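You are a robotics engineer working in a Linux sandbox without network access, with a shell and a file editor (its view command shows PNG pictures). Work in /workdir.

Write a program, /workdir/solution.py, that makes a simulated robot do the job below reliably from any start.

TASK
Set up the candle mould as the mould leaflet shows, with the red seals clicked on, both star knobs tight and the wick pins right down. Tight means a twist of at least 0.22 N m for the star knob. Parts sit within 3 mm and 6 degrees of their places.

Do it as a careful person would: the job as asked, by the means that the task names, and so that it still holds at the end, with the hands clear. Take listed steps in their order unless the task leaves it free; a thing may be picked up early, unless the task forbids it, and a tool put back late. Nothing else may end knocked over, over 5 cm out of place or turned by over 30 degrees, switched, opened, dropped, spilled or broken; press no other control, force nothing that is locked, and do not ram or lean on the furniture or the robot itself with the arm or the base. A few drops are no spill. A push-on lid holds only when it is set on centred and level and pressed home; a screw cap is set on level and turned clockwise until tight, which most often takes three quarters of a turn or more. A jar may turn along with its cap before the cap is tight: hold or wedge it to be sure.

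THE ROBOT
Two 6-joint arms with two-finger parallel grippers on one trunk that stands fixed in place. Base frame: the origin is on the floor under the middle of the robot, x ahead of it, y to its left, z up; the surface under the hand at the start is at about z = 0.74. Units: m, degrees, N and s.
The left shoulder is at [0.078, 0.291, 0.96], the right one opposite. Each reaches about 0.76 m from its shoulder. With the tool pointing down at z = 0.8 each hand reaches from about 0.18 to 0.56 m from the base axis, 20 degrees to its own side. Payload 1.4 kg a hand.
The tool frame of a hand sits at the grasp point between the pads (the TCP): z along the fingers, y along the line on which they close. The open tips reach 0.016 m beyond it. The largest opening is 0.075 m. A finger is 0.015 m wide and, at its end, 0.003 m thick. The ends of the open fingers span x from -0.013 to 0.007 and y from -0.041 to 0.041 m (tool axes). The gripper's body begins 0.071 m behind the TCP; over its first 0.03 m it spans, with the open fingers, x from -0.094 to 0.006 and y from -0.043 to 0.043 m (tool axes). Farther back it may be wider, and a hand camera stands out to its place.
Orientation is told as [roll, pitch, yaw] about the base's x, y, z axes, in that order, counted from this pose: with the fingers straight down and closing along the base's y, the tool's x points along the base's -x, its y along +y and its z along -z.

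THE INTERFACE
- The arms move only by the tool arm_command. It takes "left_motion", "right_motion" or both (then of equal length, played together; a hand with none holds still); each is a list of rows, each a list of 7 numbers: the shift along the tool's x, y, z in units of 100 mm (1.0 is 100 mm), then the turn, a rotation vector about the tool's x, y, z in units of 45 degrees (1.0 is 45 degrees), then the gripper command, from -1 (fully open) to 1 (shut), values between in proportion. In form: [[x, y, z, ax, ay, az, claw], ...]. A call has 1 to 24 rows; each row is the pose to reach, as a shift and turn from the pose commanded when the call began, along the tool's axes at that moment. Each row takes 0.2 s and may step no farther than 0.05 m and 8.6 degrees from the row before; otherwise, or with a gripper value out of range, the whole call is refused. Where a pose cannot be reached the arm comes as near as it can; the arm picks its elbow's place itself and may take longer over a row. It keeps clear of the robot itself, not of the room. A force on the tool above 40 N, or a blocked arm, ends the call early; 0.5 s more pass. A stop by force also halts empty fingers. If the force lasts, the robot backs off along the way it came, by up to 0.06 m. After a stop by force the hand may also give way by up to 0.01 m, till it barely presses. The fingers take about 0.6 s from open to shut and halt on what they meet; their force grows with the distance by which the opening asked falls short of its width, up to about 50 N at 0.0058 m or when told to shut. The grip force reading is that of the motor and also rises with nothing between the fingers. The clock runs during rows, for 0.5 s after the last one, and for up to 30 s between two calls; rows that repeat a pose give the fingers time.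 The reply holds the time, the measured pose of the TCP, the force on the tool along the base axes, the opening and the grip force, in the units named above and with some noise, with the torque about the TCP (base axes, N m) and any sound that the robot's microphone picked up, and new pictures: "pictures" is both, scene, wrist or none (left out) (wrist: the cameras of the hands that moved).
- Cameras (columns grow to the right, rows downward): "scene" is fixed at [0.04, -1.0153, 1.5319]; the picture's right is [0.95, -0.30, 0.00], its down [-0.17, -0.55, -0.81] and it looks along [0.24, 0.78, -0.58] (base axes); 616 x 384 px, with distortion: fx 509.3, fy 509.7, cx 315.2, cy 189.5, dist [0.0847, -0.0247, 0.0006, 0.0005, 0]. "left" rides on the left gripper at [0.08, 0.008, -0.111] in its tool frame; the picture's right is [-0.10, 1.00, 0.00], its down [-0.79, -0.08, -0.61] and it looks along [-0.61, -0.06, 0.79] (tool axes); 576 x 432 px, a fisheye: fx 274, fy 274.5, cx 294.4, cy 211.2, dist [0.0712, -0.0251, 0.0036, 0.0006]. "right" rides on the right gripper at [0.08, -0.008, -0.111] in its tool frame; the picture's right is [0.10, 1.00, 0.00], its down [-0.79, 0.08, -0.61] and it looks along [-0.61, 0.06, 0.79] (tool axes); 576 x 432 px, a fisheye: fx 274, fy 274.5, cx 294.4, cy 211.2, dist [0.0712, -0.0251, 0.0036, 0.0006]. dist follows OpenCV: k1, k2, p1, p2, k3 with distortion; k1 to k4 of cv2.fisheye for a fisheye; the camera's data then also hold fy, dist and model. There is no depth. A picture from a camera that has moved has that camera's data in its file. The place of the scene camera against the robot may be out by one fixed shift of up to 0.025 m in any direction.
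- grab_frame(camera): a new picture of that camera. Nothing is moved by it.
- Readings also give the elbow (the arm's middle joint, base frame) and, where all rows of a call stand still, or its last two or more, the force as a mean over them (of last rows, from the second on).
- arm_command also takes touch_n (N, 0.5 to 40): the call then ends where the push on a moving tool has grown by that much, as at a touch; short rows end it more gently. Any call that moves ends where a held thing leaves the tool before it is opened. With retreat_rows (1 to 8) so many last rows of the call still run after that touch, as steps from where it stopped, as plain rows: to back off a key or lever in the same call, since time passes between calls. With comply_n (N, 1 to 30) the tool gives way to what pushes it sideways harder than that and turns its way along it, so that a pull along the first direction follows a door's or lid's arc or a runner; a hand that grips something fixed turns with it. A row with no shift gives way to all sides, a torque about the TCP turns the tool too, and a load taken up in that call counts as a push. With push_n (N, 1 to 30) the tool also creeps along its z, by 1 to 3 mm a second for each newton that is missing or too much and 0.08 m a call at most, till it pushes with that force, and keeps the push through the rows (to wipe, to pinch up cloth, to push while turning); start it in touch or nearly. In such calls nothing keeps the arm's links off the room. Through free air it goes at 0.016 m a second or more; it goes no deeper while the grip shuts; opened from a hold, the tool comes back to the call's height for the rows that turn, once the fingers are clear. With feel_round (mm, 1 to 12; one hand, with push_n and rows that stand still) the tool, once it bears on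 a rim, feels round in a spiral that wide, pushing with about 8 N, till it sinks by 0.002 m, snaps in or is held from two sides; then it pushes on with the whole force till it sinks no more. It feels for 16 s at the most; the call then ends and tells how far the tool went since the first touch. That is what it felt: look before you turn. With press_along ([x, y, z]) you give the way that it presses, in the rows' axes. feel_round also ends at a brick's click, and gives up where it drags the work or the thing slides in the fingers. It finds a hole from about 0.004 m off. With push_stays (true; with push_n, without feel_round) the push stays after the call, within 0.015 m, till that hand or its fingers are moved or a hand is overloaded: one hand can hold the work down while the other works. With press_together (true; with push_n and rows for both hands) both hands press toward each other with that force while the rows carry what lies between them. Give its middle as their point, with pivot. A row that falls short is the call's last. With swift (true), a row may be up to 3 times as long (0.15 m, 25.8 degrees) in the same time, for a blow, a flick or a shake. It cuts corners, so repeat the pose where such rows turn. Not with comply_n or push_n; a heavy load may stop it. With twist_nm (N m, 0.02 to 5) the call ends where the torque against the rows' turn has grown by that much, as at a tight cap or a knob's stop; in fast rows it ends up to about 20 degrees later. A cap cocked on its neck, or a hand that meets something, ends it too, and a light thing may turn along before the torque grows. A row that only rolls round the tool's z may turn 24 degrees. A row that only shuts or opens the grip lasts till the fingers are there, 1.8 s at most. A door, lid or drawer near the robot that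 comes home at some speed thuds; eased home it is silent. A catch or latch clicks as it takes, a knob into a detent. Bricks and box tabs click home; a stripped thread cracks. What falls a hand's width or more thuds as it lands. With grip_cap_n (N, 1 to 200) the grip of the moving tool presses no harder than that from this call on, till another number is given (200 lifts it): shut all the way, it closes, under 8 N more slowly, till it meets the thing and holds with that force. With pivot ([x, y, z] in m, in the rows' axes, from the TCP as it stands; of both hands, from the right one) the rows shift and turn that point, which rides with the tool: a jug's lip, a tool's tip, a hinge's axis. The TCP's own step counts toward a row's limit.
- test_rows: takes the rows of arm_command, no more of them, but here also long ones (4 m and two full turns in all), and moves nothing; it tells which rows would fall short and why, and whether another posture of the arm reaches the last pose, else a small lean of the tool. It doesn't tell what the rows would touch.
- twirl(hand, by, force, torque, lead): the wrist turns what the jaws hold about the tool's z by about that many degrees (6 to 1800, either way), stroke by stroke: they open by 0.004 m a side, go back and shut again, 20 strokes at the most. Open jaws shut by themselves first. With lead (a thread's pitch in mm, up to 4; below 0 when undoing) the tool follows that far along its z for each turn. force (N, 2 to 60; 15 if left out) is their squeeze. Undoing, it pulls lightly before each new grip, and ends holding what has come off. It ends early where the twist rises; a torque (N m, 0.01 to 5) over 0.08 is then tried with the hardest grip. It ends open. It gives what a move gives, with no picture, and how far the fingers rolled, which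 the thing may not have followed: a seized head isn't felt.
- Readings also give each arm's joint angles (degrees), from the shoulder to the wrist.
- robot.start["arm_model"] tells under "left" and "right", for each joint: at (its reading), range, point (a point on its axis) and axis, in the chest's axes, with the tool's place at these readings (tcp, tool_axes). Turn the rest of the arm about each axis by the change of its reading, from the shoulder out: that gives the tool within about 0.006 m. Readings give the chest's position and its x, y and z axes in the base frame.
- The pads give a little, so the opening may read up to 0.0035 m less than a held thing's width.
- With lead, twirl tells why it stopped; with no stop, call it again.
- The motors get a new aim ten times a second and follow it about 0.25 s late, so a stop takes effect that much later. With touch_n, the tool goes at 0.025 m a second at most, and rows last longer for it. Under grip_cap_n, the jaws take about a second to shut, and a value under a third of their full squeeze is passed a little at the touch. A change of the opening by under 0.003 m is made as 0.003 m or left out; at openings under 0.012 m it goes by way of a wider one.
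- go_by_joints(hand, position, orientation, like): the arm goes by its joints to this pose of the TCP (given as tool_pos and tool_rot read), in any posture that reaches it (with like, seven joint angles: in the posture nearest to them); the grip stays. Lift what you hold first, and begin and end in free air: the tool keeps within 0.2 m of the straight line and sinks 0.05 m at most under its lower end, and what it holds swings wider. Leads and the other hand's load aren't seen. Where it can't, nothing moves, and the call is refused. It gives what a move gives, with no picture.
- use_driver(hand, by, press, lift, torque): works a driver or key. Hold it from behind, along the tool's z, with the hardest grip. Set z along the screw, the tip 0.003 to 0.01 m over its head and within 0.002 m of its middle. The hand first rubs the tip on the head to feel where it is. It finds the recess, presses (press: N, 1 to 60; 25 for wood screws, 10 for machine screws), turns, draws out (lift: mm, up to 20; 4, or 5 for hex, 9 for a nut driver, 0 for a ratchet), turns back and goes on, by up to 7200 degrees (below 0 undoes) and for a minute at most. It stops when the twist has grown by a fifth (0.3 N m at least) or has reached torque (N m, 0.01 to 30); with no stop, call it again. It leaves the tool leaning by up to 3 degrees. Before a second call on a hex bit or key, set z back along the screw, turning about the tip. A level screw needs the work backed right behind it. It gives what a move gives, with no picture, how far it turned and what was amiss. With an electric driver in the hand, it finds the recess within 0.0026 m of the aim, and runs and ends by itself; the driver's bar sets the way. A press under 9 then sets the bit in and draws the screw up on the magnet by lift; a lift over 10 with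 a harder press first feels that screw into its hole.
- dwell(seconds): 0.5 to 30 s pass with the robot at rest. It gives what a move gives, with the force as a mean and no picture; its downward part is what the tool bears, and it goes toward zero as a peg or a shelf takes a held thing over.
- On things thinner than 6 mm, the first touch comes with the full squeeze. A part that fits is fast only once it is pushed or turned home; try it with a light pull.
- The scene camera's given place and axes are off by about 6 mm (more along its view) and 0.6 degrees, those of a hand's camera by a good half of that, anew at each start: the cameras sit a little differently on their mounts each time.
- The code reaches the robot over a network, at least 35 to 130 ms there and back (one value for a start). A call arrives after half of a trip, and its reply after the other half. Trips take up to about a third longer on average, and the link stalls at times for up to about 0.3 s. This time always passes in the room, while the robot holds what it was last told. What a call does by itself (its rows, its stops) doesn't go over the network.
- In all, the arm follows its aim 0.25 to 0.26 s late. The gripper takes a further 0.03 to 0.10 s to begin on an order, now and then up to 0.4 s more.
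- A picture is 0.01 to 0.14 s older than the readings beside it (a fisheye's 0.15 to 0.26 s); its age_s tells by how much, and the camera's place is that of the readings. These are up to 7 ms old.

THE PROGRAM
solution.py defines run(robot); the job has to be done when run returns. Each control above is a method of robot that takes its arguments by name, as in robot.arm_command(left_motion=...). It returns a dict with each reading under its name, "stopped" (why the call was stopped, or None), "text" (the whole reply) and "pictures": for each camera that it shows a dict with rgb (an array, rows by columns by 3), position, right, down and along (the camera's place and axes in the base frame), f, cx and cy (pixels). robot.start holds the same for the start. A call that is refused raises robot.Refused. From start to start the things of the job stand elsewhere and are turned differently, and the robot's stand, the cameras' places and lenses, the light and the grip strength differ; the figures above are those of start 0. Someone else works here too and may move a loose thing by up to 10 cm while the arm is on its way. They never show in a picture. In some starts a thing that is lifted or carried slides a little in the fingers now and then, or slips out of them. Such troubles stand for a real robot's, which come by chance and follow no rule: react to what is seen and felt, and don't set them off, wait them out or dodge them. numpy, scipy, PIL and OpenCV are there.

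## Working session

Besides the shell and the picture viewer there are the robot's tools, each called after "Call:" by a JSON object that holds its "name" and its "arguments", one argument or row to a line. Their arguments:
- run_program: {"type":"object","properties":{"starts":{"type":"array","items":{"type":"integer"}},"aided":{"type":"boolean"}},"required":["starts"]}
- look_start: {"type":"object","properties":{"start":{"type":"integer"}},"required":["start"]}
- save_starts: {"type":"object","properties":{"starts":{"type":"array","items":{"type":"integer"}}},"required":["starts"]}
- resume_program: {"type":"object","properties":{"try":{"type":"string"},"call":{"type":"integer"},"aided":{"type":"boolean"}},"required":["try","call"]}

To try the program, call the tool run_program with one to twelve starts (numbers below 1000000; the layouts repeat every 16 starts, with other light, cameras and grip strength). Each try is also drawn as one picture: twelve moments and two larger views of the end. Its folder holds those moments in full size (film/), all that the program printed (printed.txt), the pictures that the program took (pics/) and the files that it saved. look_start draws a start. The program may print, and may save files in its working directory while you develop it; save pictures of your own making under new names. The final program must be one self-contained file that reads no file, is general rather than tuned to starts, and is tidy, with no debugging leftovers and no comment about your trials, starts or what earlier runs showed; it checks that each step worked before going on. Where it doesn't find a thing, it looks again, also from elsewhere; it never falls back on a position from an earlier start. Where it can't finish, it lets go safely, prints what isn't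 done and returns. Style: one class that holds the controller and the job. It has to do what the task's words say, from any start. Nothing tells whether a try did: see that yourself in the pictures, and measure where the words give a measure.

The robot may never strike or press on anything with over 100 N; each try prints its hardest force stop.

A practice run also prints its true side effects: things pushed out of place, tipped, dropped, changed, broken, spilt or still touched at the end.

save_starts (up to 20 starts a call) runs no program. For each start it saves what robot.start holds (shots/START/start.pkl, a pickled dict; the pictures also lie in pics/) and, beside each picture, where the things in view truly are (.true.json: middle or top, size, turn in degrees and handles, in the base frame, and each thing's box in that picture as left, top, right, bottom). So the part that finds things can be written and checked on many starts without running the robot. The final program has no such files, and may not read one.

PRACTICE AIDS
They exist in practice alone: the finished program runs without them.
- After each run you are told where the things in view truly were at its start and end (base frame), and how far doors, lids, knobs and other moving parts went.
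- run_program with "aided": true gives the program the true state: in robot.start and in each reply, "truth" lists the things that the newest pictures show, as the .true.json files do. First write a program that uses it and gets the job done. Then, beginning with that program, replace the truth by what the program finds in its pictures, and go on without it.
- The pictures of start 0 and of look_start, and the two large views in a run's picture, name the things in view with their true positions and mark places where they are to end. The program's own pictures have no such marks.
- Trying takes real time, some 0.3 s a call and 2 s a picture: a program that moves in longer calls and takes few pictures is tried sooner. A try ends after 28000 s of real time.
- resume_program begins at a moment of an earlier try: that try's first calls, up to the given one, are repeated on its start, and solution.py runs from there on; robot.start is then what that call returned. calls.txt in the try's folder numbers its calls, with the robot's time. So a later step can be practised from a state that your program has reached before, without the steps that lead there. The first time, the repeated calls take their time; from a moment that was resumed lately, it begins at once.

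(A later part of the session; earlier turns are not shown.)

```bash
cd /workdir; sed -n 1,450p src/c_job.py
```

```text
# ---------------------------------------------------------------- the controller and the job

SAFE_HEIGHT = 0.155
OVERSHOOT = 10 * MM
CLEAR = 2.5 * MM
SQUEEZE, PINCH = 60, 12
RETRIES = 5
PATIENCE = 30
STROKE = 23
# The twist read at a knob includes the wrist's friction, so both lie well above the 0.22 N m asked for.
TWIST_AIM, TWIST_ENOUGH = 0.42, 0.32
DABS = [np.zeros(3)] + [turn(a * DEG * Z) @ (0.7 * DEG * X) for a in (0, 180, 60, 240, 120, 300)]
TILTS = range(0, 41, 5)
USUAL_TILT = 15 * DEG
PAD = np.array([-3 * MM, 0, 10 * MM])
# Places to look at, from the base (ahead, toward the arm's own side), and the hand's turn for each.
SURVEY = ((0, 0, 0), (0, -0.03, -70), (0.08, 0.08, -30), (0.02, 0.2, -65), (0.1, 0.27, 0), (-0.04, 0.34, -30),
          (-0.14, 0.22, 10), (-0.14, 0.02, 0), (0, 0.03, 70))
AROUND = [np.array([x, y, 0]) for x in (-0.13, 0, 0.12) for y in (-0.3, -0.18, -0.06, 0.06, 0.18, 0.3)]
SPOTS = sorted(product(np.arange(-3, 4) * 0.05, np.arange(-7, 8) * 0.05), key=np.linalg.norm)
ORDER = (SEAL, TUBE, PLATE, KNOB, BAR, PIN)
MOVABLE = [shape.name for shape in ORDER if shape is not PIN]


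def grasp(shape, tilt):
    """The tool's pose on a part: the pads on its axis, across its width, the tips at the shape's `low`."""
    axes = pointing(90 * DEG if shape.long else 0, tilt)
    height = shape.low + (TIP - PAD[2]) * np.cos(tilt) + (0.0055 - PAD[0]) * np.sin(tilt)
    return pose(height * Z - axes @ PAD, axes)


def core(part):
    return apply(part.pose, part.shape.core)


def toppled(part):
    return slant(part.pose) > 20 * DEG


def on_table(part):
    return apply(part.pose, part.shape.corners)[:, 2].min() < part.shape.rest + 8 * MM


def settled(part):
    """The part's pose at the pitch at which it rests, unless it leans; on the table if it is near it."""
    shape, T = part.shape, part.pose
    change, across = min(shape.pitches - slant(T), key=abs), np.cross(Z, T[:3, 2]) + 1e-9 * X
    if abs(change) < 12 * DEG or not toppled(part):
        T = turned(T, change * across / np.linalg.norm(across), core(part))
    height = apply(T, shape.corners)[:, 2].min() - (0 if toppled(part) else shape.rest)
    return shifted(T, -height * Z) if on_table(part) else T


def displacement(part, start):
    """The shift and level turn that have taken the part from the pose `start` to where it is."""
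    now, column = settled(part), 1 if part.shape.long else 2
    a, b = (complex(*T[:2, column]) for T in (start, now))
    yaw = np.angle(b / a) if abs(a) > 0.3 else 0
    return flat(*apply(now, part.shape.core), yaw) @ pose(-apply(start, part.shape.core))


def gripping(spot, roll, shape, held):
    """The tool's pose at a part that stands at the spot; a hand that is rolled stays higher."""
    return shifted(spot @ pose(axes=turn(roll * Y)), opening(shape) / 2 * abs(roll) * Z) @ inverse(held)


def astride(point, pad, axes, width):
    """The tool's pose with its point `pad` at the point, or just above it; None if the table is in the way."""
    T, corners = pose(point - axes @ pad, axes), hand_corners(width)
    lift = max(0, (0.8 * MM + 0.07 * np.abs(corners[:, 0]) - apply(T, corners)[:, 2]).max())
    return shifted(T, lift * Z) if lift < 4.5 * MM else None


def upright_tilt(held):
    """The tilt of the hand at which the part that it holds is upright."""
    return np.arctan2(-held[0, 2], -held[2, 2])


def reach_down(part, T):
    """How far the fingertips of a hand at T lie below the part's top."""
    return apply(part.pose, part.shape.corners)[:, 2].max() - apply(T, finger_solids(0)[0].corners)[:, 2].min()


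def opening(shape, narrow=False):
    return min(shape.width + (8 if narrow else 18) * MM, OPEN)


def distance(a, b):
    """The level distance between two points."""
    return np.linalg.norm((a - b)[..., :2], axis=-1)


class CandleMould:
    """Drives the two arms and builds the mould. A step that goes wrong raises RuntimeError."""

    def __init__(self, robot):
        self.robot, self.now = robot, robot.start
        self.parts = [Record(shape=BASE, pose=np.eye(4), loose=False)]
        self.clutter, self.tight, self.empty_spots = np.zeros((0, 3)), [], []
        self.oriented, self.doubt, self.clicked = False, None, False
        self.arms = {}
        for hand in SIDE:
            mount = inverse(self.reading(hand)) @ make_view(self.now["pictures"][hand], hand, OPEN).read
            self.arms[hand] = Record(aim=self.reading(hand), width=OPEN, mount=mount, eye=mount, errors=np.zeros(18),
                                     sights=[], local=np.eye(4), parked=False,
                                     load=None, gripped=None, held=None, tip=None)

    # ------------------------------------------------------------ where the hands are

    def reading(self, hand):
        turn_read = Rotation.from_euler("xyz", self.now[hand + "_tool_rot"], degrees=True)
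        return pose(self.now[hand + "_tool_pos"], turn_read.as_matrix() @ DOWN)

    def tool(self, hand, read=None):
        arm = self.arms[hand]
        return arm.local @ hand_pose(hand, arm.errors, joints(hand, self.reading(hand) if read is None else read))

    def angles(self, hand, T):
        arm = self.arms[hand]
        return hand_angles(hand, arm.errors, inverse(arm.local) @ T)

    def ease(self, hand, T):
        return slack(hand, self.angles(hand, T))

    def shoulder(self, hand):
        return apply(twist(self.arms[hand].errors[:6]) @ inverse(ROUGH_MOULD), arm_root(hand))

    # ------------------------------------------------------------ moving

    def command(self, hand, aims, **options):
        """One call with a row for each of the poses, which are as the robot reads them."""
        arm = self.arms[hand]
        claw = float(np.clip(1 - 2 * arm.width / OPEN, -1, 1))
        steps = [untwist(inverse(arm.aim) @ T) for T in aims]
        rows = [[*(step[:3] / 0.1).tolist(), *(step[3:] / (45 * DEG)).tolist(), claw] for step in steps]
        try:
            self.now = self.robot.arm_command(**{hand + "_motion": rows}, **options)
        except self.robot.Refused as refusal:
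            raise RuntimeError(f"a move was refused: {refusal}") from refusal
        arm.aim, arm.parked, self.clicked = aims[-1], False, self.clicked or bool(self.now.get("heard"))
        if self.now["stopped"] or "push_n" in options or self.lag(hand) > 12 * MM:
            arm.aim = self.reading(hand)
        return not self.now["stopped"]

    def lag(self, hand):
        return np.linalg.norm((self.reading(hand) - self.arms[hand].aim)[:3, 3])

    def move(self, hand, path, step=35 * MM, **options):
        """Follow the poses; False if the robot stopped on the way."""
        aims = [self.arms[hand].aim]
        for T in path:
            start, end = aims[-1], forward(hand, self.angles(hand, T))
            change = untwist(inverse(start) @ end)
            count = int(max(np.linalg.norm(change[:3]) / step, np.linalg.norm(change[3:]) / (8 * DEG))) + 1
            aims += [blend(start, end, (i + 1) / count) for i in range(count)]
        return all(self.command(hand, aims[i:i + 24], **options) for i in range(1, len(aims), 24))

    def go(self, hand, *path, **options):
        if not self.move(hand, path, **options):
            raise RuntimeError(f"the {hand} arm was stopped: {self.now['stopped']}")

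    def catch_up(self, hand):
        """In free air, take most of the joints' lag as lasting, so that the next move makes up for it."""
        arm = self.arms[hand]
        arm.aim = blend(arm.aim, self.reading(hand), 0.6 if self.lag(hand) < 4 * MM else 1)

    def grip(self, hand, width, **options):
        arm = self.arms[hand]
        arm.width = width
        self.command(hand, [arm.aim] * 2, **options)
        return self.now[hand + "_gripper_width"]

    def press(self, hand, force, rows, **options):
        """Press straight down with the force."""
        along = (self.tool(hand)[:3, :3].T @ -Z).tolist()
        self.command(hand, [self.arms[hand].aim] * rows, push_n=force, press_along=along, **options)

    # ------------------------------------------------------------ planning

    def obstacles(self, without=None):
        carried = [arm.load for arm in self.arms.values()] + [without]
        return np.vstack([self.clutter] + [apply(part.pose, part.shape.points) for part in self.parts
                                           if not any(part is other for other in carried)])

    def bulk(self, width, shape=None, held=None):
        """The solids of a hand and of what it holds, each with its pose on the tool."""
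        return [(hand_solids(width) + CAMERA_BODY, np.eye(4))] + ([(shape.solids, held)] if shape else [])

    def lowest(self, T, bulk):
        return min(apply(T @ place, body.corners)[:, 2].min() for solids, place in bulk for body in solids)

    def room(self, T, bulk, points):
        """The distance from the hand to the points that stand higher than its lowest corner."""
        points = points[(points[:, 2] > self.lowest(T, bulk) - MM) & (np.abs(points - T[:3, 3]).max(1) < 0.22)]
        return min(clearance(apply(inverse(T @ place), points), solids) for solids, place in bulk)

    def leaned(self, hand, T, bulk=None, about=None):
        """T leaned outward as far as the arm needs to reach it, and lifted clear if a bulk is given."""
        about = T[:3, 3] if about is None else about
        axis = np.cross(about - self.shoulder(hand), Z)
        for lean in np.arange(0, 61, 3) * DEG:
            P = turned(T, lean * axis / np.linalg.norm(axis), about)
            if bulk:
                P = shifted(P, max(0, SAFE_HEIGHT - self.lowest(P, bulk)) * Z)
            if self.ease(hand, P) > min(lean, 3 * DEG):
                return P
        return None

    def ascent(self, hand, T, bulk):
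        """The way straight up from T to the height at which the hand travels."""
        climb = SAFE_HEIGHT - self.lowest(T, bulk)
        path = [self.leaned(hand, shifted(T, up * Z)) for up in np.arange(0.03, climb - 0.01, 0.03)]
        return path + [self.leaned(hand, T, bulk)]

    def travel(self, hand, goal):
        """Go up, across and down to the goal, clear of all that is known."""
        arm = self.arms[hand]
        arm.local = np.eye(4)
        self.catch_up(hand)
        bulk = self.bulk(self.now[hand + "_gripper_width"], arm.load and arm.load.shape, arm.held)
        up, down = ([T for T in self.ascent(hand, end, bulk) if T is not None] or [end] for end in (self.tool(hand), goal))
        start, end = self.angles(hand, up[-1]), self.angles(hand, down[-1])
        count = int(np.abs(end - start).max() / (7 * DEG)) + 1
        across, points = [], self.obstacles()
        for share in np.arange(1, count) / count:
            T = hand_pose(hand, arm.errors, start + share * (end - start))
            choices = (self.leaned(hand, shifted(T, lift * Z), bulk) for lift in np.arange(0, 0.13, 0.02))
            across.append(next((P for P in choices if P is not None and self.room(P, bulk, points) > 15 * MM), T))
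        self.go(hand, *up, *across, *down[::-1], goal)

    def make_way(self, hand):
        """Park the other hand at its own side."""
        other = next(name for name in SIDE if name != hand)
        if not self.arms[other].parked:
            self.park(other)

    def park(self, hand):
        outward = SIDE[hand] * 50 * DEG
        rest = pose(arm_root(hand) + turn(outward * Z) @ (0.22, 0, 0.06), pointing(outward, 15 * DEG))
        self.travel(hand, hand_pose(hand, self.arms[hand].errors, joints(hand, rest)))
        self.arms[hand].parked = True

    def strain(self, hand, poses, width):
        """How awkward the tool poses are for the arm; inf if one is out of reach."""
        angles = [self.angles(hand, T) for T in poses]
        ease = min(slack(hand, q, width) for q in angles) / DEG
        return max(0, 15 - ease) ** 2 / 10 + 4 * max(0, 6 - ease) + 2 * abs(angles[0][5]) if ease > 0 else np.inf

    def elbow_room(self, hand, T, shape, points, narrow):
        """The least room that the hand has at T and on its way up, open or shut."""
        bulk = self.bulk(opening(shape, narrow)) + [(finger_solids(round(shape.width / MM) - 4), np.eye(4))]
        path, points = [T, *self.ascent(hand, T, bulk)], points[np.abs(points - T[:3, 3])[:, :2].max(1) < 0.25]
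        return -np.inf if any(P is None for P in path) else min(self.room(P, bulk, points) for P in path)

    def crowding(self, hand, T, shape, points):
        """How tight it is for the hand at T; inf if it would touch something, even when barely open."""
        room, needed = self.elbow_room(hand, T, shape, points, False), -1.5 * MM if self.arms[hand].load else CLEAR
        cost = max(0, 16 - room / MM) ** 2 / 5 + 15 * (clearance(apply(inverse(T), points), LINE_OF_SIGHT) < 0)
        if room > needed:
            return cost
        return cost + 40 if room > -6 * MM and self.elbow_room(hand, T, shape, points, True) > needed else np.inf

    def span(self, hand, T, part):
        """How far to open the fingers round the part, with the tool at T."""
        return opening(part.shape, self.elbow_room(hand, T, part.shape, self.obstacles(without=part), False) < CLEAR)

    def cheapest(self, part, options, lift):
        """The option that costs least, once the strain and the crowding at its tool poses are added."""
        points, best = self.obstacles(without=part), Record(cost=np.inf)
        for option in options:
            poses = [shifted(T, up * Z) for T in option.tools for up in (0, lift)]
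            option.cost += self.strain(option.hand, poses, opening(part.shape))
        for option in sorted(options, key=lambda option: option.cost):
            if option.cost < best.cost:
                option.cost += sum(self.crowding(option.hand, T, part.shape, points) for T in option.tools)
                best = option if option.cost < best.cost else best
        return best

    def best_turn(self, hand, part, place, held, seating):
        """Of the part's like turns at the place, the one that suits the hand best.

        To reach a long part on the table, the hand may also be rolled about the part's length.
        """
        shape = part.shape
        spots = [place @ flat(0, 0, 0, yaw * DEG) for yaw in range(0, 360, 180 if shape.long else 15)]
        rolls = [a * DEG for a in range(-12, 13, 4) if abs(a) * shape.width < 0.25] if shape.long and not seating else [0]
        options = [Record(cost=3 * abs(roll) / DEG, hand=hand, part=part, pose=spot, roll=roll,
                          tools=[gripping(spot, roll, shape, held)]) for spot, roll in product(spots, rolls)]
        return self.cheapest(part, options, shape.gap + OVERSHOOT if seating else shape.rise)

    def ways(self, part, place, seating=False):
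        """For each hand and tilt of the grasp, the best turn of the part at the place."""
        return {(hand, tilt): self.best_turn(hand, part, place, inverse(grasp(part.shape, tilt * DEG)), seating)
                for hand in SIDE for tilt in TILTS}

    def link(self, part, start, goal, end):
        """The best hand and grasp that serve both where the part is and at the goal."""
        cost, key = min((start[key].cost + end[key].cost + key[1], key) for key in start)
        return Record(cost=cost, part=part, pick=start[key], goal=goal)

    def plan(self, shape, goals):
        """Which loose part goes next to which goal, and how, so that the rest suit each other too."""
        parts = [part for part in self.known(shape) if part.loose and not toppled(part)]
        starts = [self.ways(part, settled(part)) for part in parts]
        ends = [self.ways(parts[0], goal, seating=True) for goal in goals]
        choices = [[self.link(part, start, goals[i], ends[i]) for part, start, i in zip(parts, starts, order)]
                   for order in permutations(range(len(goals)))]
        best = min(choices, key=lambda plans: sum(min(plan.cost, 1000) for plan in plans))
        return min(best, key=lambda plan: plan.cost)

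    def free_places(self, part, yaws):
        """Where the part can be set down on the table, standing or lying; the nearest to the mould first."""
        shape, points = part.shape, self.obstacles(without=part)[:, :2]
        extent = np.max([np.abs(apply(lying(shape, pitch), shape.corners)[:, :2]).max(0) for pitch in shape.pitches], axis=0)
        places = [flat(*spot, 0, yaw * DEG) for spot, yaw in product(SPOTS, yaws)]
        return [T for T in places if (np.abs((points - T[:2, 3]) @ T[:2, :2]) > extent + 20 * MM).any(1).all()]

    def detour(self, part, goal):
        """A plan to a free place from which the part can be brought to the goal, if there is one."""
        start, end = self.ways(part, settled(part)), self.ways(part, goal, seating=True)
        if min(way.cost for way in start.values()) == np.inf:
            return None
        for place in self.free_places(part, range(0, 180, 45 if part.shape.long else 180))[:40]:
            between = self.ways(part, place, seating=True)
            plan = self.link(part, start, place, between)
            if plan.cost + self.link(part, between, goal, end).cost < np.inf:
                return plan
        return None

    def pick_fallen(self, part):
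        """The best grasp across a fallen part; the nearer it is to the usual one, the less is left to turn."""
        shape, start, options = part.shape, settled(part), []
        level = turn(np.arctan2(start[1, 2], start[0, 2]) * Z) @ turn(slant(start) * Y)
        ends, alongs = ((0, np.pi), (0, -22 * MM, 22 * MM)) if shape is TUBE else ([0], [0])
        for end, along, back in product(ends, alongs, (0, 3.5 * MM)):
            T = turned(start, end * level[:, 1], apply(start, shape.core))
            for spin, tilt in product(range(0, 360, 15), range(-160, 161, 4)):
                axes = level @ turn(end * Y) @ pointing(spin * DEG, tilt * DEG)
                tool = astride(apply(T, shape.core + along * Z), PAD + back * Z, axes, opening(shape))
                cost = 2 * abs(tilt - USUAL_TILT / 2 / DEG) + 50 * abs(axes[2, 1]) + (abs(along) + 5 * back) / MM
                options += [Record(cost=cost, hand=hand, part=part, pose=T, roll=0, tools=[tool])
                            for hand in SIDE if tool is not None]
        return self.cheapest(part, options, shape.rise)

    def landing(self, hand, pitches):
        """Where to set the held part down, at the lowest of the pitches that the hand's tilt allows.

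        Unless that is the end of it, the hand needs room there to tilt the other way as well.
        """
        part, held = self.arms[hand].load, self.arms[hand].held
        shape, options, places = part.shape, [], self.free_places(part, range(0, 360, 30))
        costs = [30 * np.linalg.norm(T[:2, 3]) + 25 * (distance(T[:3, 3], core(part)) < 0.15) for T in places]
        upright = upright_tilt(held)
        for pitch, way, share in product(pitches, (1, -1), (0, 0.5, 1, -0.5, -1)):
            off = share * shape.fallen.leeway if shape.fallen and (pitch or shape is not PIN) else 0
            tilts = [upright - way * (pitch + off)] + ([-way * 31 * DEG] if pitch else [USUAL_TILT] * (shape is PIN))
            point, pad = apply(lying(shape, pitch), shape.core), apply(held, shape.core)
            tools = [astride(point, pad, pointing(90 * DEG if shape.long else 0, tilt), 0) for tilt in tilts]
            if all(T is not None for T in tools) and (off or not share) and (pitch or way > 0):
                options += [Record(cost=(3 * pitch + 2 * abs(off)) / DEG + cost, hand=hand, pitch=pitch,
                                   tools=[place @ T for T in tools]) for place, cost in zip(places, costs)]
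        return self.cheapest(part, options, 20 * MM)

    # ------------------------------------------------------------ looking

    def look(self, hand):
        """A picture from the hand's camera, once the hand is at rest."""
        arm = self.arms[hand]
        for _ in range(4):
            before = self.reading(hand)
            self.command(hand, [arm.aim], pictures="wrist")
            if np.linalg.norm((self.reading(hand) - before)[:3, 3]) < 0.7 * MM:
                break
        view = make_view(self.now["pictures"][hand], hand, self.now[hand + "_gripper_width"])
        view.angles = joints(hand, self.reading(hand))
        return self.place_view(view)

    def place_view(self, view):
        arm = self.arms[view.hand]
        view.tool = arm.local @ hand_pose(view.hand, arm.errors, view.angles)
        view.camera = view.tool @ arm.eye
        view.held = [(arm.load.shape.solids, view.tool @ arm.held, 1.5 * MM)] if arm.load else []
        return view

    def blockers(self, without):
        carried = [arm.load for arm in self.arms.values()] + [without]
        return [(part.shape.solids, part.pose, 0.7 * MM) for part in self.parts
                if not any(part is other for other in carried)]

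    def learn(self, view, found):
        """Take a sight of the base into the arm's calibration."""
        arm = self.arms[view.hand]
        play = JOINT_PLAY * np.r_[np.cross(self.shoulder(view.hand), Z), Z]
        weights = np.linalg.cholesky(np.linalg.inv(found.covariance + np.diag(ARM_SCATTER ** 2) + np.outer(play, play))).T
        arm.sights.append(Record(angles=view.angles, camera=inverse(found.pose) @ view.camera, weights=weights))
        arm.errors = calibrate(view.hand, arm.errors, arm.eye, arm.sights)

    def take_bearing(self, view):
        """Correct the hand's pose, for the work at this spot, by the uppermost long part of the mould."""
        arm = self.arms[view.hand]
        arm.local = np.eye(4)
        guide = max((part for part in self.parts if part.shape.long and not part.loose), key=lambda part: part.pose[2, 3])
        narrow, wide = (fit([self.place_view(view)], guide.shape, guide.pose, sigma, None, reaches, self.blockers(guide))
                        for sigma, reaches in ((spread(1.5, 1, 0.25, 0.3), NEAR), (spread(3, 1.5, 0.3, 1), FAR)))
        found = wide if wide.score > narrow.score + 0.03 else narrow
        if found.score < 0.35 and found.seen > 120:
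            self.oriented = False
            raise RuntimeError("the mould is not where it was")
        if found.score > 0.5 and found.seen > 60:
            camera = guide.pose @ inverse(found.pose) @ view.camera
            if guide.shape is BASE:
                self.learn(view, found)
            arm.local = camera @ inverse(self.place_view(view).camera)
        self.place_view(view)

    def viewpoint(self, hand, target, swing, height=0.21):
        """A tool pose that shows the target; the hand is turned by swing from the arm's own direction."""
        toward = target - self.shoulder(hand)
        yaw = np.arctan2(toward[1], toward[0]) + swing
        T = pose(target + turn(yaw * Z) @ (-0.02, 0, height), pointing(yaw))
        return self.leaned(hand, T, self.bulk(OPEN), about=target)

    def tour(self, hand):
        """Pictures of the arm's side of the table; those that show the base also calibrate the arm."""
        arm, views = self.arms[hand], []
        arm.sights = []
        self.make_way(hand)
        self.grip(hand, OPEN)
        for x, y, swing in SURVEY:
            T = self.viewpoint(hand, np.array([x, SIDE[hand] * y, 0]), SIDE[hand] * swing * DEG)
            if T is None:
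                continue
            self.travel(hand, T)
            views.append(self.look(hand))
            places = search(views[-1:], BASE.face, (-0.2, 0.2, -0.3, 0.3), 1) if len(arm.sights) < 3 else []
            found = max((self.measure(views[-1:], BASE, guess, spread(12, 12, 3, 3), self.parts[0], FAR)
                         for guess in places + [np.eye(4)]), key=lambda found: found.score)
            if found.score > 0.6 and found.seen > 150:
                self.learn(views[-1], found)
        if len(arm.sights) < 4:
            raise RuntimeError(f"the {hand} hand does not see the mould base")
        arm.eye = find_fingertips(views, arm.mount)
        arm.errors = calibrate(hand, arm.errors, arm.eye, arm.sights)
        return [self.place_view(view) for view in views]

    def measure(self, views, shape, guess, sigma, part=None, reaches=NEAR):
        """Fit a shape to the views that are nearest to the guess."""
        about = pose(apply(guess, shape.core))
```

```bash
cd /workdir; sed -n 451,880p src/c_job.py
```

```text
        views = sorted(views, key=lambda view: np.linalg.norm((view.camera - about)[:3, 3]))[:6]
        spins = (-20, 0, 20) if shape is KNOB and abs(guess[2, 2]) > 0.9 else (0,)
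        fits = [fit(views, shape, guess @ flat(0, 0, 0, a * DEG), sigma, about, reaches, self.blockers(part)) for a in spins]
        return max(fits, key=lambda found: found.score)

    def known(self, shape):
        return [part for part in self.parts if part.shape is shape]

    def missing(self, shape):
        return (1 if shape is STAND else len(shape.places)) - len(self.known(shape))

    def vacant(self, shape):
        seated = [part.pose for part in self.known(shape) if not part.loose]
        return [place for place in shape.places if all(abs(T[1, 3] - place[1, 3]) > 20 * MM for T in seated)]

    def find(self, views, shape, area):
        """Add the missing parts of a shape to those known, as far as the views show them."""
        if shape is PIN:
            guesses = [stand.pose @ flat(0, y * MM, PIN.rest) for stand in self.known(STAND) for y in (-23.5, 23.5)]
        else:
            guesses = search(views, shape.face, area, 4)
        if shape is next((other for other in ORDER if self.vacant(other)), None):
            guesses += self.vacant(shape)
        fits = [self.measure(views, shape, guess, spread(4, 2, 0.3, 8)) for guess in guesses]
        if self.doubt and self.doubt.shape is shape:
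            fits.append(self.measure(views, shape, self.doubt.pose, spread(4, 4, 5, 8), None, WIDE))
        if shape.fallen and self.oriented:
            taken = np.vstack([self.clutter, *map(core, self.known(shape))])
            spots = [spot for spot in search(views, shape.fallen.face, area, 16)
                     if distance(taken, spot[:3, 3]).min(initial=1) > 10 * MM]
            fits += [self.measure(views, shape, guess, spread(5, 5, 4, 10), None, WIDE)
                     for spot in spots[:4] for guess in fallen_poses(shape, spot)]
        for found in sorted(fits, key=lambda found: (0.5 - found.score) * found.seen):
            new = Record(shape=shape, pose=found.pose, loose=True)
            apart = all(np.linalg.norm(core(part) - core(new)) > (28 if part.shape is shape is SEAL else 18) * MM
                        for part in self.parts if part.loose or part.shape is shape)
            refuted = sum(np.linalg.norm(spot - core(new)) < 12 * MM for spot in self.empty_spots)
            if self.missing(shape) and apart and found.score > 0.5 + 0.07 * refuted and found.seen > 40:
                self.parts.append(new)

    def follow(self, views, part):
        """Measure a loose part anew; False if the views show that it is not where it was."""
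        sigma = spread(3, 1 if on_table(part) else 2, 0.3 if on_table(part) and not toppled(part) else 3, 4)
        found = self.measure(views, part.shape, settled(part), sigma, part, WIDE)
        if found.score > 0.45 and found.seen > 20:
            part.pose = found.pose
        return found.score > 0.45 or found.seen <= 20

    def review(self, views, spot):
        """Forget the part in doubt and the loose parts near the spot that have left their places; find the missing."""
        gone = [part for part in self.parts if part.loose and (
            part is self.doubt or distance(core(part), spot) < 0.15 and not self.follow(views, part))]
        self.parts = [part for part in self.parts if not any(part is other for other in gone)]
        for shape in (STAND, *ORDER):
            if self.missing(shape):
                self.find(views, shape, WORK_AREA + spot[1] * np.array([0, 0, 1, 1]))

    def survey(self):
        """Calibrate both arms against the mould where it stands, and find the loose parts."""
        self.parts = [part for part in self.parts if not part.loose]
        views = self.tour("right") + self.tour("left")
        self.review(views, np.zeros(3))
        self.clutter, self.oriented, self.doubt = find_clutter(views, self.parts), True, None

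    def seek(self, shape, spot):
        """Look from several sides at the spot, then at others, till all parts of the shape are known.

        A part that turns up far from where the hand looks stays in doubt, for a closer look.
        """
        known = self.known(shape)
        for target in [spot * (1, 1, 0), *sorted(AROUND, key=lambda other: np.linalg.norm(other - spot))]:
            hand = min(SIDE, key=lambda hand: np.linalg.norm(target - self.shoulder(hand)))
            self.make_way(hand)
            self.grip(hand, OPEN)
            views = []
            for T in [self.viewpoint(hand, target, swing * DEG) for swing in (-55, 0, 55)]:
                if T is not None:
                    self.travel(hand, T)
                    views.append(self.look(hand))
            if views:
                self.review(views, target)
            if not self.missing(shape):
                new = [part for part in self.known(shape) if not any(part is other for other in known)]
                self.doubt = next((part for part in new if distance(core(part), target) > 0.07), None)
                return
        raise LookupError(f"a {shape.name} is not to be found")

    # ------------------------------------------------------------ taking and bringing

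    def holds(self, hand):
        return self.arms[hand].load is not None and self.now[hand + "_gripper_width"] > 2 * MM

    def measure_load(self, view, afresh=True):
        """Measure how the part sits in the fingers. A pin's tip is sought afresh only well above its hole."""
        arm = self.arms[view.hand]
        shape, view.held = arm.load.shape, []
        sigma = np.array([1.5 * MM, 0.6 * MM, 1.5 * MM, 0.7 * DEG, 2 * DEG, 1 * DEG])
        found = fit([view], shape, view.tool @ arm.gripped, sigma, view.tool @ pose(PAD), WIDE,
                    self.blockers(None), start=view.tool @ arm.held)
        if found.score < 0.25 or not self.holds(view.hand):
            raise RuntimeError(f"the {shape.name} does not show in the fingers")
        if shape is PIN:
            if arm.tip is not None:
                found.pose = pin_toward(view, found.pose, arm.tip)
            tip = find_pin_tip(view, found.pose) if afresh else None
            if tip is not None:
                arm.tip, found.pose = tip, pin_toward(view, found.pose, tip)
        arm.held = inverse(view.tool) @ found.pose
        self.place_view(view)

    def take(self, pick):
        """Pick the part up as planned."""
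        hand, arm, part, shape = pick.hand, self.arms[pick.hand], pick.part, pick.part.shape
        self.doubt, part.pose = part, pick.pose
        self.make_way(hand)
        self.travel(hand, self.ascent(hand, shifted(pick.tools[0], 30 * MM * Z), self.bulk(opening(shape)))[-1])
        self.grip(hand, self.span(hand, pick.tools[0], part))
        for _ in range(2):
            if not self.follow([self.look(hand)], part):
                self.empty_spots.append(core(part))
                raise RuntimeError(f"the {shape.name} is not where it was")
            T = displacement(part, pick.pose) @ pick.tools[0]
            if self.ease(hand, T) < -1 * DEG:
                raise RuntimeError(f"the {shape.name} is out of this grasp's reach")
            self.catch_up(hand)
            self.go(hand, *self.descent(hand, shifted(T, (reach_down(part, T) + 12 * MM) * Z)), step=20 * MM)
        self.go(hand, shifted(T, 4 * MM * Z), step=5 * MM, touch_n=12)
        self.catch_up(hand)
        self.go(hand, T, step=2 * MM)
        if not 0.7 * shape.width < self.grip(hand, 0, grip_cap_n=SQUEEZE) < shape.width + 3 * MM:
            raise RuntimeError(f"the fingers missed the {shape.name}")
        arm.load, arm.tip = part, None
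        arm.gripped = arm.held = inverse(self.tool(hand)) @ settled(part) @ pose(axes=turn(pick.roll * Y))
        self.go(hand, shifted(T, (shape.rise if on_table(part) or toppled(part) else shape.gap) * Z), step=6 * MM)
        if not toppled(part):
            self.measure_load(self.look(hand))

    def descent(self, hand, T):
        """The way straight down to T from the hand's height."""
        arm = self.arms[hand]
        path = self.ascent(hand, T, self.bulk(arm.width))[::-1]
        return [P for P in path if P is not None and P[2, 3] < self.tool(hand)[2, 3] - 10 * MM] + [T]

    def bring(self, hand, goal):
        """Press the held part into its goal, anew if it catches; gives the goal as the part is turned."""
        arm, shape = self.arms[hand], self.arms[hand].load.shape
        best = self.best_turn(hand, arm.load, goal, arm.held, True)
        if best.cost == np.inf:
            raise RuntimeError(f"the {shape.name} sits too far askew in the fingers")
        goal = best.pose
        near, high = (shifted(goal, (shape.gap + more) * Z) for more in (0, OVERSHOOT))
        self.travel(hand, high @ inverse(arm.held))
        for _ in range(3 * RETRIES if shape is PIN or shape is SEAL else RETRIES):
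            self.line_up(hand, high, 1.5 * MM if shape is PIN else np.inf, True)
            self.steer(hand, near)
            self.line_up(hand, near, 0.7 * MM, False)
            if self.seat(hand, goal):
                return goal
            self.go(hand, high @ inverse(arm.held), step=5 * MM)
        raise RuntimeError(f"the {shape.name} does not go into its place")

    def seat(self, hand, goal):
        """Lower the held part and press it home; False if it catches on the way, or if a seal doesn't click."""
        shape, self.clicked = self.arms[hand].load.shape, False
        if all(self.lower(hand, shifted(goal, -2 * MM * Z), 5) > shape.proud + 2 * MM for _ in range(2)):
            return False
        if shape is PIN:
            self.thread(hand, goal)
        self.press(hand, shape.push, 12 if shape is SEAL else 6)
        return self.clicked or shape is not SEAL

    def thread(self, hand, goal):
        """Dab the pin's tip round the hole in its seal till it sinks in."""
        for swing in DABS:
            if (self.load_pose(hand) - goal)[2, 3] > 1.4 * MM:
                place = turned(goal, swing, apply(goal, PIN.low * Z))
                self.steer(hand, shifted(place, 7 * MM * Z))
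                self.lower(hand, shifted(place, -2 * MM * Z), 5)

    def steer(self, hand, place):
        self.catch_up(hand)
        self.go(hand, place @ inverse(self.arms[hand].held), step=3 * MM)

    def line_up(self, hand, place, within, afresh):
        """Look and correct till the held part is at the place."""
        arm = self.arms[hand]
        for attempt in range(5):
            if attempt:
                self.steer(hand, place)
            view = self.look(hand)
            self.take_bearing(view)
            self.measure_load(view, afresh)
            miss = untwist(inverse(place) @ view.tool @ arm.held)
            if max(np.linalg.norm(miss[:2]), abs(miss[2]) / 4, np.abs(miss[3:]).max() * 0.07) < within:
                return

    def load_pose(self, hand):
        return self.tool(hand) @ self.arms[hand].held

    def lower(self, hand, place, force, step=3 * MM):
        """Lower the held part to the place, or till it meets the force; gives how far above the place it is."""
        self.move(hand, [place @ inverse(self.arms[hand].held)], step=step, touch_n=force)
        return (self.load_pose(hand) - place)[2, 3]

    def release(self, hand):
        """Let go without pressing, and rise till the fingers are clear of the part."""
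        arm = self.arms[hand]
        for _ in range(6):
            force = self.now[hand + "_wrist_force"][2]
            if force > 8:
                self.command(hand, [shifted(arm.aim, (force - 4) / 2 * MM * Z)])
        part = arm.load
        part.pose, arm.load = self.load_pose(hand), None
        self.grip(hand, self.span(hand, self.tool(hand), part))
        T = self.tool(hand)
        self.go(hand, shifted(T, (reach_down(part, T) + 16 * MM) * Z), step=10 * MM)
        arm.aim = self.reading(hand)
        return part

    def touch_down(self, hand, T):
        """Lower the held part onto the table, toward the tool pose T; a pin is left free to turn in the fingers."""
        arm = self.arms[hand]
        depth = self.lowest(T, self.bulk(0, arm.load.shape, arm.held))
        self.travel(hand, shifted(T, (20 * MM - depth) * Z))
        if arm.load.shape is PIN:
            self.grip(hand, 0, grip_cap_n=PINCH)
        self.catch_up(hand)
        for _ in range(2):
            self.move(hand, [shifted(T, -3 * MM * Z)], step=3 * MM, touch_n=4)

    def put_down(self, hand, best=None):
        """Set the held part down: as planned, else at a free place, else where it was taken from."""
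        arm = self.arms[hand]
        if best is None or best.cost == np.inf:
            best = self.landing(hand, PIN.pitches[1:] if arm.load.shape is PIN else arm.load.shape.pitches)
        self.touch_down(hand, best.tools[0] if best.cost < np.inf else arm.load.pose @ inverse(arm.held))
        self.release(hand)

    def swivel(self, hand, start, end):
        """Stand the held pin on its tip, and turn the hand about the pin's head from one tool pose to the other."""
        arm = self.arms[hand]
        self.touch_down(hand, start)
        pin, T = self.load_pose(hand), self.tool(hand)
        self.go(hand, shifted(end, (T - start)[:3, 3]), push_n=3, press_along=(T[:3, :3].T @ -Z).tolist())
        self.grip(hand, 0, grip_cap_n=SQUEEZE)
        T = self.tool(hand)
        arm.gripped = arm.held = inverse(T) @ shifted(pin, apply(T @ arm.held - pin, PIN.core))
        self.go(hand, shifted(T, 25 * MM * Z), step=6 * MM)
        self.measure_load(self.look(hand))

    def check(self, hand, part, goal):
        """See that the part sits at its goal; a second look is from a little higher."""
        limits = np.array([2.5, 2.5, 2 if part.shape is PIN else 3]) * MM
        for _ in range(2):
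            view = self.look(hand)
            self.take_bearing(view)
            found = self.measure([view], part.shape, goal, spread(0.6, 3, 2, 2), part, WIDE[1:])
            miss = np.abs(apply(found.pose - goal, part.shape.core))
            if found.score > 0.4 and (miss < limits).all() and slant(found.pose) < 4.5 * DEG:
                part.pose, part.loose = goal, False
                return
            higher = self.leaned(hand, shifted(view.tool, 20 * MM * Z))
            if higher is not None:
                self.move(hand, [higher])
        if part.loose:
            part.pose = found.pose
        raise RuntimeError(f"the {part.shape.name} does not sit right")

    # ------------------------------------------------------------ the star knobs

    def sweep(self, hand, tilt, knob):
        """The longest run of tool poses, clockwise round the post, through which the hand can turn the knob."""
        bulk, points = self.bulk(opening(KNOB)), self.obstacles(without=knob)
        poses = [knob.pose @ flat(0, 0, 4 * MM, -yaw) @ grasp(KNOB, tilt) for yaw in np.arange(0, 360, 7.5) * DEG]
        free = [self.ease(hand, T) > 4 * DEG and self.room(T, bulk, points) > 3 * MM for T in poses]
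        runs = [[T for _, T in run] for ok, run in groupby(zip(free * 2, poses * 2), key=lambda pair: pair[0]) if ok]
        longest = max(runs, key=len, default=[])
        return longest[max(0, len(longest) - STROKE) // 2:][:STROKE]

    def fit_knob(self, knob):
        """Screw the knob down stroke by stroke, with the hand and grasp that give the longest strokes."""
        goal = knob.pose = flat(*knob.pose[:2, 3], KNOB_DOWN)
        sweeps = {(other, tilt): self.sweep(other, tilt * DEG, knob) for other in SIDE for tilt in TILTS}
        hand, tilt = max(sweeps, key=lambda key: len(sweeps[key]) - key[1] / 4 - 2 * self.arms[key[0]].parked)
        arc, above = sweeps[hand, tilt], 30 * MM * Z
        if len(arc) < 5:
            raise RuntimeError("no hand has room to turn the star knob")
        self.make_way(hand)
        self.travel(hand, shifted(arc[0], above))
        self.grip(hand, opening(KNOB))
        self.take_bearing(self.look(hand))
        self.catch_up(hand)
        self.go(hand, arc[0], step=5 * MM)
        down = tight = False
        for _ in range(STROKE * 20 // len(arc)):
            if self.grip(hand, 0, grip_cap_n=SQUEEZE if down else 35) < KNOB.width - 10 * MM:
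                raise RuntimeError("the fingers missed the star knob")
            if down:
                tight = self.tighten(hand, arc)
            down = not down and not self.move(hand, arc[1:], twist_nm=0.2)
            self.grip(hand, opening(KNOB))
            if tight:
                break
            at = np.argmin([np.linalg.norm(T - self.tool(hand)) for T in arc])
            self.go(hand, *arc[at::-1])
        self.go(hand, shifted(self.tool(hand), above), step=10 * MM)
        if not tight:
            raise RuntimeError("the star knob does not come tight")
        self.check(hand, knob, goal)
        self.tight.append(knob)

    def tighten(self, hand, arc):
        """Turn on in small steps while the twist is read; True if the knob has borne enough."""
        torques, borne = [0.0], 0.0
        for T in [blend(A, B, share) for A, B in zip(arc[:8], arc[1:]) for share in (0.5, 1)]:
            self.go(hand, T, T)
            torques.append(self.now[hand + "_ft_torque"][2])
            borne = max(borne, min(torques[-2:]))
            if borne > TWIST_AIM:
                break
        return borne > TWIST_ENOUGH

    # ------------------------------------------------------------ the job

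    def fit_part(self, hand, goal):
        goal = self.bring(hand, goal)
        self.check(hand, self.release(hand), goal)
        self.doubt = None

    def install(self, shape):
        """Put one part of this kind in its place, or to where it can be grasped better."""
        plan = self.plan(shape, self.vacant(shape))
        if plan.cost < np.inf:
            self.take(plan.pick)
            self.fit_part(plan.pick.hand, plan.goal)
        elif step := self.detour(plan.part, plan.goal):
            hand = step.pick.hand
            self.take(step.pick)
            best = self.best_turn(hand, step.part, step.goal, self.arms[hand].held, True)
            self.put_down(hand, best if shape is not PIN else None)
        else:
            self.make_room(plan.part)

    def turn_over(self, part):
        """Set a fallen part down nearer to upright. A pin can't stand, so it is righted in the fingers and fitted."""
        pick = self.pick_fallen(part)
        if pick.cost == np.inf:
            return self.make_room(part)
        self.take(pick)
        if part.shape is PIN and (best := self.landing(pick.hand, [0])).cost < np.inf:
            self.swivel(pick.hand, *best.tools)
            return self.fit_part(pick.hand, self.vacant(PIN)[0])
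        return self.put_down(pick.hand)

    def make_room(self, part):
        """Move the nearest loose part away from one that no hand can get at."""
        others = [other for other in self.parts if other.loose and other is not part and other.shape.name in MOVABLE]
        gaps = [distance(apply(other.pose, other.shape.points), core(part)).min() for other in others]
        for other in [others[i] for i in np.argsort(gaps) if gaps[i] < 0.1]:
            picks = [self.pick_fallen(other)] if toppled(other) else self.ways(other, settled(other)).values()
            pick = min(picks, key=lambda pick: pick.cost)
            if pick.cost < np.inf:
                self.take(pick)
                return self.put_down(pick.hand)
        raise LookupError(f"no hand can get at the {part.shape.name}")

    def free_hands(self):
        """Set down what a hand still holds, and open the fingers."""
        for hand, arm in self.arms.items():
            if self.holds(hand):
                self.put_down(hand)
            elif arm.load:
                arm.load.pose, arm.load = flat(*self.tool(hand)[:2, 3]), None
            if arm.width == 0:
                self.grip(hand, min(self.now[hand + "_gripper_width"] + 16 * MM, OPEN))

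    def advance(self):
        """Take the next step that the state of the job calls for."""
        shape = next((shape for shape in ORDER if self.vacant(shape)), None)
        loose = [part for part in self.known(shape) if part.loose]
        if not self.oriented:
            self.survey()
        elif self.doubt:
            self.seek(self.doubt.shape, core(self.doubt))
        elif not self.vacant(KNOB) and len(self.tight) < len(POSTS):
            self.fit_knob(self.known(KNOB)[len(self.tight)])
        elif self.missing(shape):
            self.seek(shape, np.zeros(3))
        elif all(map(toppled, loose)):
            self.turn_over(loose[0])
        else:
            self.install(shape)

    def undone(self):
        counts = [(len(self.vacant(shape)), f"{shape.name} to fit") for shape in ORDER]
        counts.append((len(POSTS) - len(self.tight), "star knob to tighten"))
        return ", ".join(f"{count} x {what}" for count, what in counts if count)

    def withdraw(self):
        """Let go of everything, and take both hands out of the way."""
        self.free_hands()
        for hand, arm in self.arms.items():
            if not arm.parked:
                self.park(hand)

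    def run(self):
        states = []
        while self.undone() and states.count(self.undone()) < PATIENCE:
            states.append(self.undone())
            try:
                self.free_hands()
                self.advance()
            except RuntimeError as trouble:
                print(f"Trying again: {trouble}.")
            except LookupError as trouble:
                print(f"Giving up: {trouble}.")
                break
        for _ in range(RETRIES):
            try:
                self.withdraw()
                break
            except RuntimeError as trouble:
                print(f"While withdrawing: {trouble}.")
        print(f"Not done: {self.undone()}." if self.undone() else "The candle mould is set up.")


def run(robot):
    CandleMould(robot).run()
```

```bash
cd /workdir; cat dev/harness.py; cat dev/sh.sh dev/sum.sh dev/ed.py
```

```text
# ================= dev harness (never part of the final file)
import pickle as _pk, os as _os, traceback as _tb, time as _time
REPLAY = None
_LOG, _TXT, _FITS, _JOB = [], [], [], []
def _say(*a): _TXT.append(' '.join(str(x) for x in a))
def _f(a, k=1, n=1): return '[' + ' '.join(f'{x*k:.{n}f}' for x in np.ravel(a)) + ']'
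def _six(T): u = untwist(T); return _f(u[:3], 1e3) + _f(u[3:], 1 / DEG)
def _load(folder):
    L = _pk.load(open(folder + '/log.pkl', 'rb'))
    for n, k, o in L:
        for c, p in (o.get('pictures') or {}).items():
            if 'png' in p: p['rgb'] = cv2.imdecode(p['png'], 1)
    return L
_STATES = {}
def _shapes(): return {s.name: s for s in (BASE, SEAL, TUBE, PLATE, KNOB, BAR, PIN, STAND)}
class _P(_pk.Pickler):
    def persistent_id(s, o): return o.name if isinstance(o, Record) and hasattr(o, 'edges') else None
class _U(_pk.Unpickler):
    def persistent_load(s, n): return _shapes()[n]
import io as _io
def _snap(j):
    b = _io.BytesIO(); _P(b).dump({k: v for k, v in vars(j).items() if k not in ('robot', 'now')}); _STATES[len(_LOG) - 1] = b.getvalue(); _say('   SNAP', len(_LOG) - 1)
def _restore(j, folder, n): j.empty_spots = []; vars(j).update(_U(_io.BytesIO(_pk.load(open(f'/workdir/runs/{folder}/states.pkl', 'rb'))[n])).load())
class _Done(BaseException): pass
class _Robot:
    def __init__(s, robot, old=()):
        s.r, s.old, s.base = robot, list(old), np.zeros(3); s.Refused = getattr(robot, 'Refused', Exception)
        s.start = s.old[0][2] if s.old else robot.start; s.keep('start', {}, s.start)
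    def keep(s, name, k, o):
        o2 = dict(o); o2['pictures'] = {}
        for c, p in (o.get('pictures') or {}).items():
            p['n'] = len(_LOG); q = {a: b for a, b in p.items() if a != 'rgb'}
            if s.r is not None and 'png' not in q: q['png'] = cv2.imencode('.png', p['rgb'], [cv2.IMWRITE_PNG_COMPRESSION, 1])[1]
            o2['pictures'][c] = q
        _LOG.append((name, k, o2))
    def __getattr__(s, name):
        def call(**k):
            i = len(_LOG)
            if i < len(s.old):
                o = s.old[i][2]
                if s.old[i][0] != name: _say('DIVERGED', i, name, s.old[i][0]); raise _Done()
            elif s.r is None: raise _Done()
            else: o = getattr(s.r, name)(**k)
            s.keep(name, k, o)
            h = k.get('hand') or ('left' if 'left_motion' in k else 'right')
            if h + '_tool_pos' in o and _JOB:
                j = _JOB[0]; keep = j.now; j.now = o; T = j.tool(h); a = j.arms[h]; j.now = keep
                extra = [l for l in o['text'].split('\n') if l and not l.startswith(('left_', 'right_', 'chest', 'clock', 'left joints allow', 'right joints allow'))]
                opts = {a: (np.round(b, 2).tolist() if not isinstance(b, str) else b) for a, b in k.items() if 'motion' not in a and a not in ('hand', 'pictures')}
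                ry = Rotation.from_matrix(T[:3, :3] @ DOWN).as_euler('ZYX')
                _say(f"#{i} {o['clock']:.0f}s {h[0]} {name[:5]}{len(k.get(h + '_motion', []))}{'P' if o.get('pictures') else ''}", opts or '', _f(T[:3, 3], 1e3), _f(ry, 1 / DEG, 0),
                     ('load' + _six(T @ a.held)) if a.load else '', 'F', _f(o[h + '_wrist_force'], 1, 0), _f(o[h + '_ft_torque'], 1, 2), f"w{o[h + '_gripper_width'] * 1e3:.1f} {o[h + '_finger_force']:.0f}N", o['stopped'] or '', ' | '.join(extra)[:300])
                if o.get('truth'):
                    for t in o['truth']:
                        if t['name'] == 'mould base': s.base = np.array([*t['centre'][:2], .74])
                    for t in o['truth']:
                        if a.load and a.load.shape.name in t['name'] and np.linalg.norm(np.array(t['centre']) - s.base - T[:3, 3]) < .1:
                            _say('      true', t['name'], _f(np.array(t['centre']) - s.base, 1e3, 0), t['yaw'], t['tilt'], 'foot', round(t['foot_top_z'][0] * 1e3 - 740))
            return o
        return call
_mv, _fit, _run = make_view, fit, run
def make_view(picture, hand, width):
    v = _mv(picture, hand, width); v.n = picture.get('n'); v.rgb = picture['rgb']; return v
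def fit(views, shape, guess, sigma, about=None, reaches=(5, 3, 2, 1.5), others=(), start=None):
    r = _fit(views, shape, guess, sigma, about, reaches, others, start)
    _FITS.append(Record(views=[Record(**vars(v)) for v in views], shape=shape, r=r, others=others, guess=guess)) if _KEEP else None
    d = r.pose[:3, 3] - guess[:3, 3]
    _say(f'   fit{len(_FITS) - 1 if _KEEP else ""} {shape.name} v{[v.n for v in views]} s{r.score:.2f}/{r.seen} b{r.blur:.1f}', _six(r.pose), 'd', _f(d, 1e3), _f(untwist(r.pose @ inverse(guess))[3:], 1 / DEG))
    return r
_KEEP = _TRUTH = False
def _wrap(name):
    f = getattr(CandleMould, name)
    def g(s, *a, **k):
        if name == '__init__': _JOB[:] = []
        else: _say('>>', name, *[x.shape.name if hasattr(x, 'loose') else x.name if hasattr(x, 'name') else x for x in a if isinstance(x, str) or hasattr(x, 'loose') or hasattr(x, 'edges')])
        if name in ('plan', 'bring', 'line_up', 'seek', 'turn_over', 'swivel') or name.startswith('fit_'): _snap(s)
        if name == '__init__' and REPLAY:
            s.robot, s.now, s.oriented, s.doubt, s.clicked = a[0], a[0].start, True, None, False; _JOB.append(s)
            _restore(s, *REPLAY); return globals().get('RESUMED', lambda s: 0)(s)
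        try: r = f(s, *a, **k)
        except (RuntimeError, LookupError) as e: _say('!!', name, e); raise
        if name == '__init__': _JOB.append(s)
        if name == 'line_up': _say('   lined', _six(s.load_pose(a[0])))
        if name == 'plan': _say('   plan', f'cost {r.cost:.0f}', *((r.pick.hand, 'tilt', 180 - round(slant(r.pick.tools[0]) / DEG)) if r.pick.cost < np.inf else ()), 'from', _f(r.part.pose[:2, 3], 1e3, 0), 'to', _f(r.goal[:2, 3], 1e3, 0))
        if name in ('pick_fallen', 'landing'): _say('   plan', name, f'cost {r.cost:.0f}', *((r.hand, round(getattr(r, 'pitch', 0) / DEG), *[_f(T[:3, 3], 1e3, 0) + _f(Rotation.from_matrix(T[:3, :3] @ DOWN).as_euler('ZYX'), 1 / DEG, 0) for T in r.tools]) if r.cost < np.inf else ()))
        if name == 'seek':
            for p in s.known(a[0]): _say('   plan found', p.loose, _f(core(p), 1e3, 0), f'slant {slant(p.pose) / DEG:.0f} az {np.arctan2(p.pose[1, 2], p.pose[0, 2]) / DEG:.0f}')
        if name == 'survey':
            for p in s.parts: _say('   part', p.shape.name, _six(p.pose))
            for h, a in s.arms.items(): _say('   arm', h, len(a.sights), _f(a.errors[6:12], 1 / DEG), _f(a.errors[12:15], 1e3), _six(a.eye @ inverse(a.mount)))
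        return r
    setattr(CandleMould, name, g)
for _n in list(vars(CandleMould)):
    if _n in ('__init__', 'survey', 'plan', 'take', 'bring', 'release', 'seek', 'install', 'line_up', 'put_down', 'detour', 'review', 'thread', 'turn_over', 'swivel', 'pick_fallen', 'landing', 'make_room') or _n.startswith(('fit_', 'tighten', 'recover', 'relay', 'check')): _wrap(_n)
def run(robot):
    t = _time.process_time()
    try:
        if REPLAY:
            _LOG.extend([('old', {}, {})] * REPLAY[1]); _say('RESUME', REPLAY)
        _run(_Robot(robot))
    except _Done: pass
    except Exception: print(_tb.format_exc()[-300:]); _say(_tb.format_exc())
    finally:
        _say('cpu', _time.process_time() - t)
        _pk.dump(_LOG, open('log.pkl', 'wb')); _pk.dump(_STATES, open('states.pkl', 'wb')); open('log.txt', 'w').write('\n'.join(_TXT) + '\n')
#!/bin/bash
# sh.sh RUN from to : compact log between two calls
awk -v a=$2 -v b=$3 '/^#/{n=substr($1,2)+0} n>=a&&n<=b&&!/SNAP/' /workdir/runs/$1/log.txt | sed -e "s/arm_c/c/; s/  */ /g; s/mould //; s/, 'press_along[^]]*]//; s/stopped in row \([0-9]*\) ([a-z]* hand): the /STOP\1 /; s/; the commanded.*//; s/stops so far.*//; s/ as much as was asked//" | cut -c1-${4:-185}
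#!/bin/bash
# short digest of a run
awk '/^>> (install|recover|seek|put_down|detour|fit_knob)|!!|^   plan|heard|left the|slid|Traceback|Error/{print substr($0,1,(/^#/?14:130)), (/^#/?substr($0,length($0)-90):"")} /^>> check/{c=1;next} c&&/fit /{l=l "\n" substr($0,1,120)} c&&/^>>|^cpu/{print "  check" l; c=0;l=""}' /workdir/runs/$1/log.txt
# tiny edit helpers:  from ed import *;  sub('c_job', old, new);  cut('c_job', first_marker, next_marker, new)
import glob
def path(f): return (glob.glob(f'/workdir/src/{f}*.py') or [f'/workdir/dev/{f}.py'])[0]
def sub(f,old,new):
    s=open(path(f)).read();assert s.count(old)==1,(s.count(old),old);open(path(f),'w').write(s.replace(old,new))
def cut(f,a,b,new):
    s=open(path(f)).read();assert s.count(a)==1,(s.count(a),a);i=s.index(a);j=s.index(b,i+1) if b else len(s);open(path(f),'w').write(s[:i]+new+s[j:])
```

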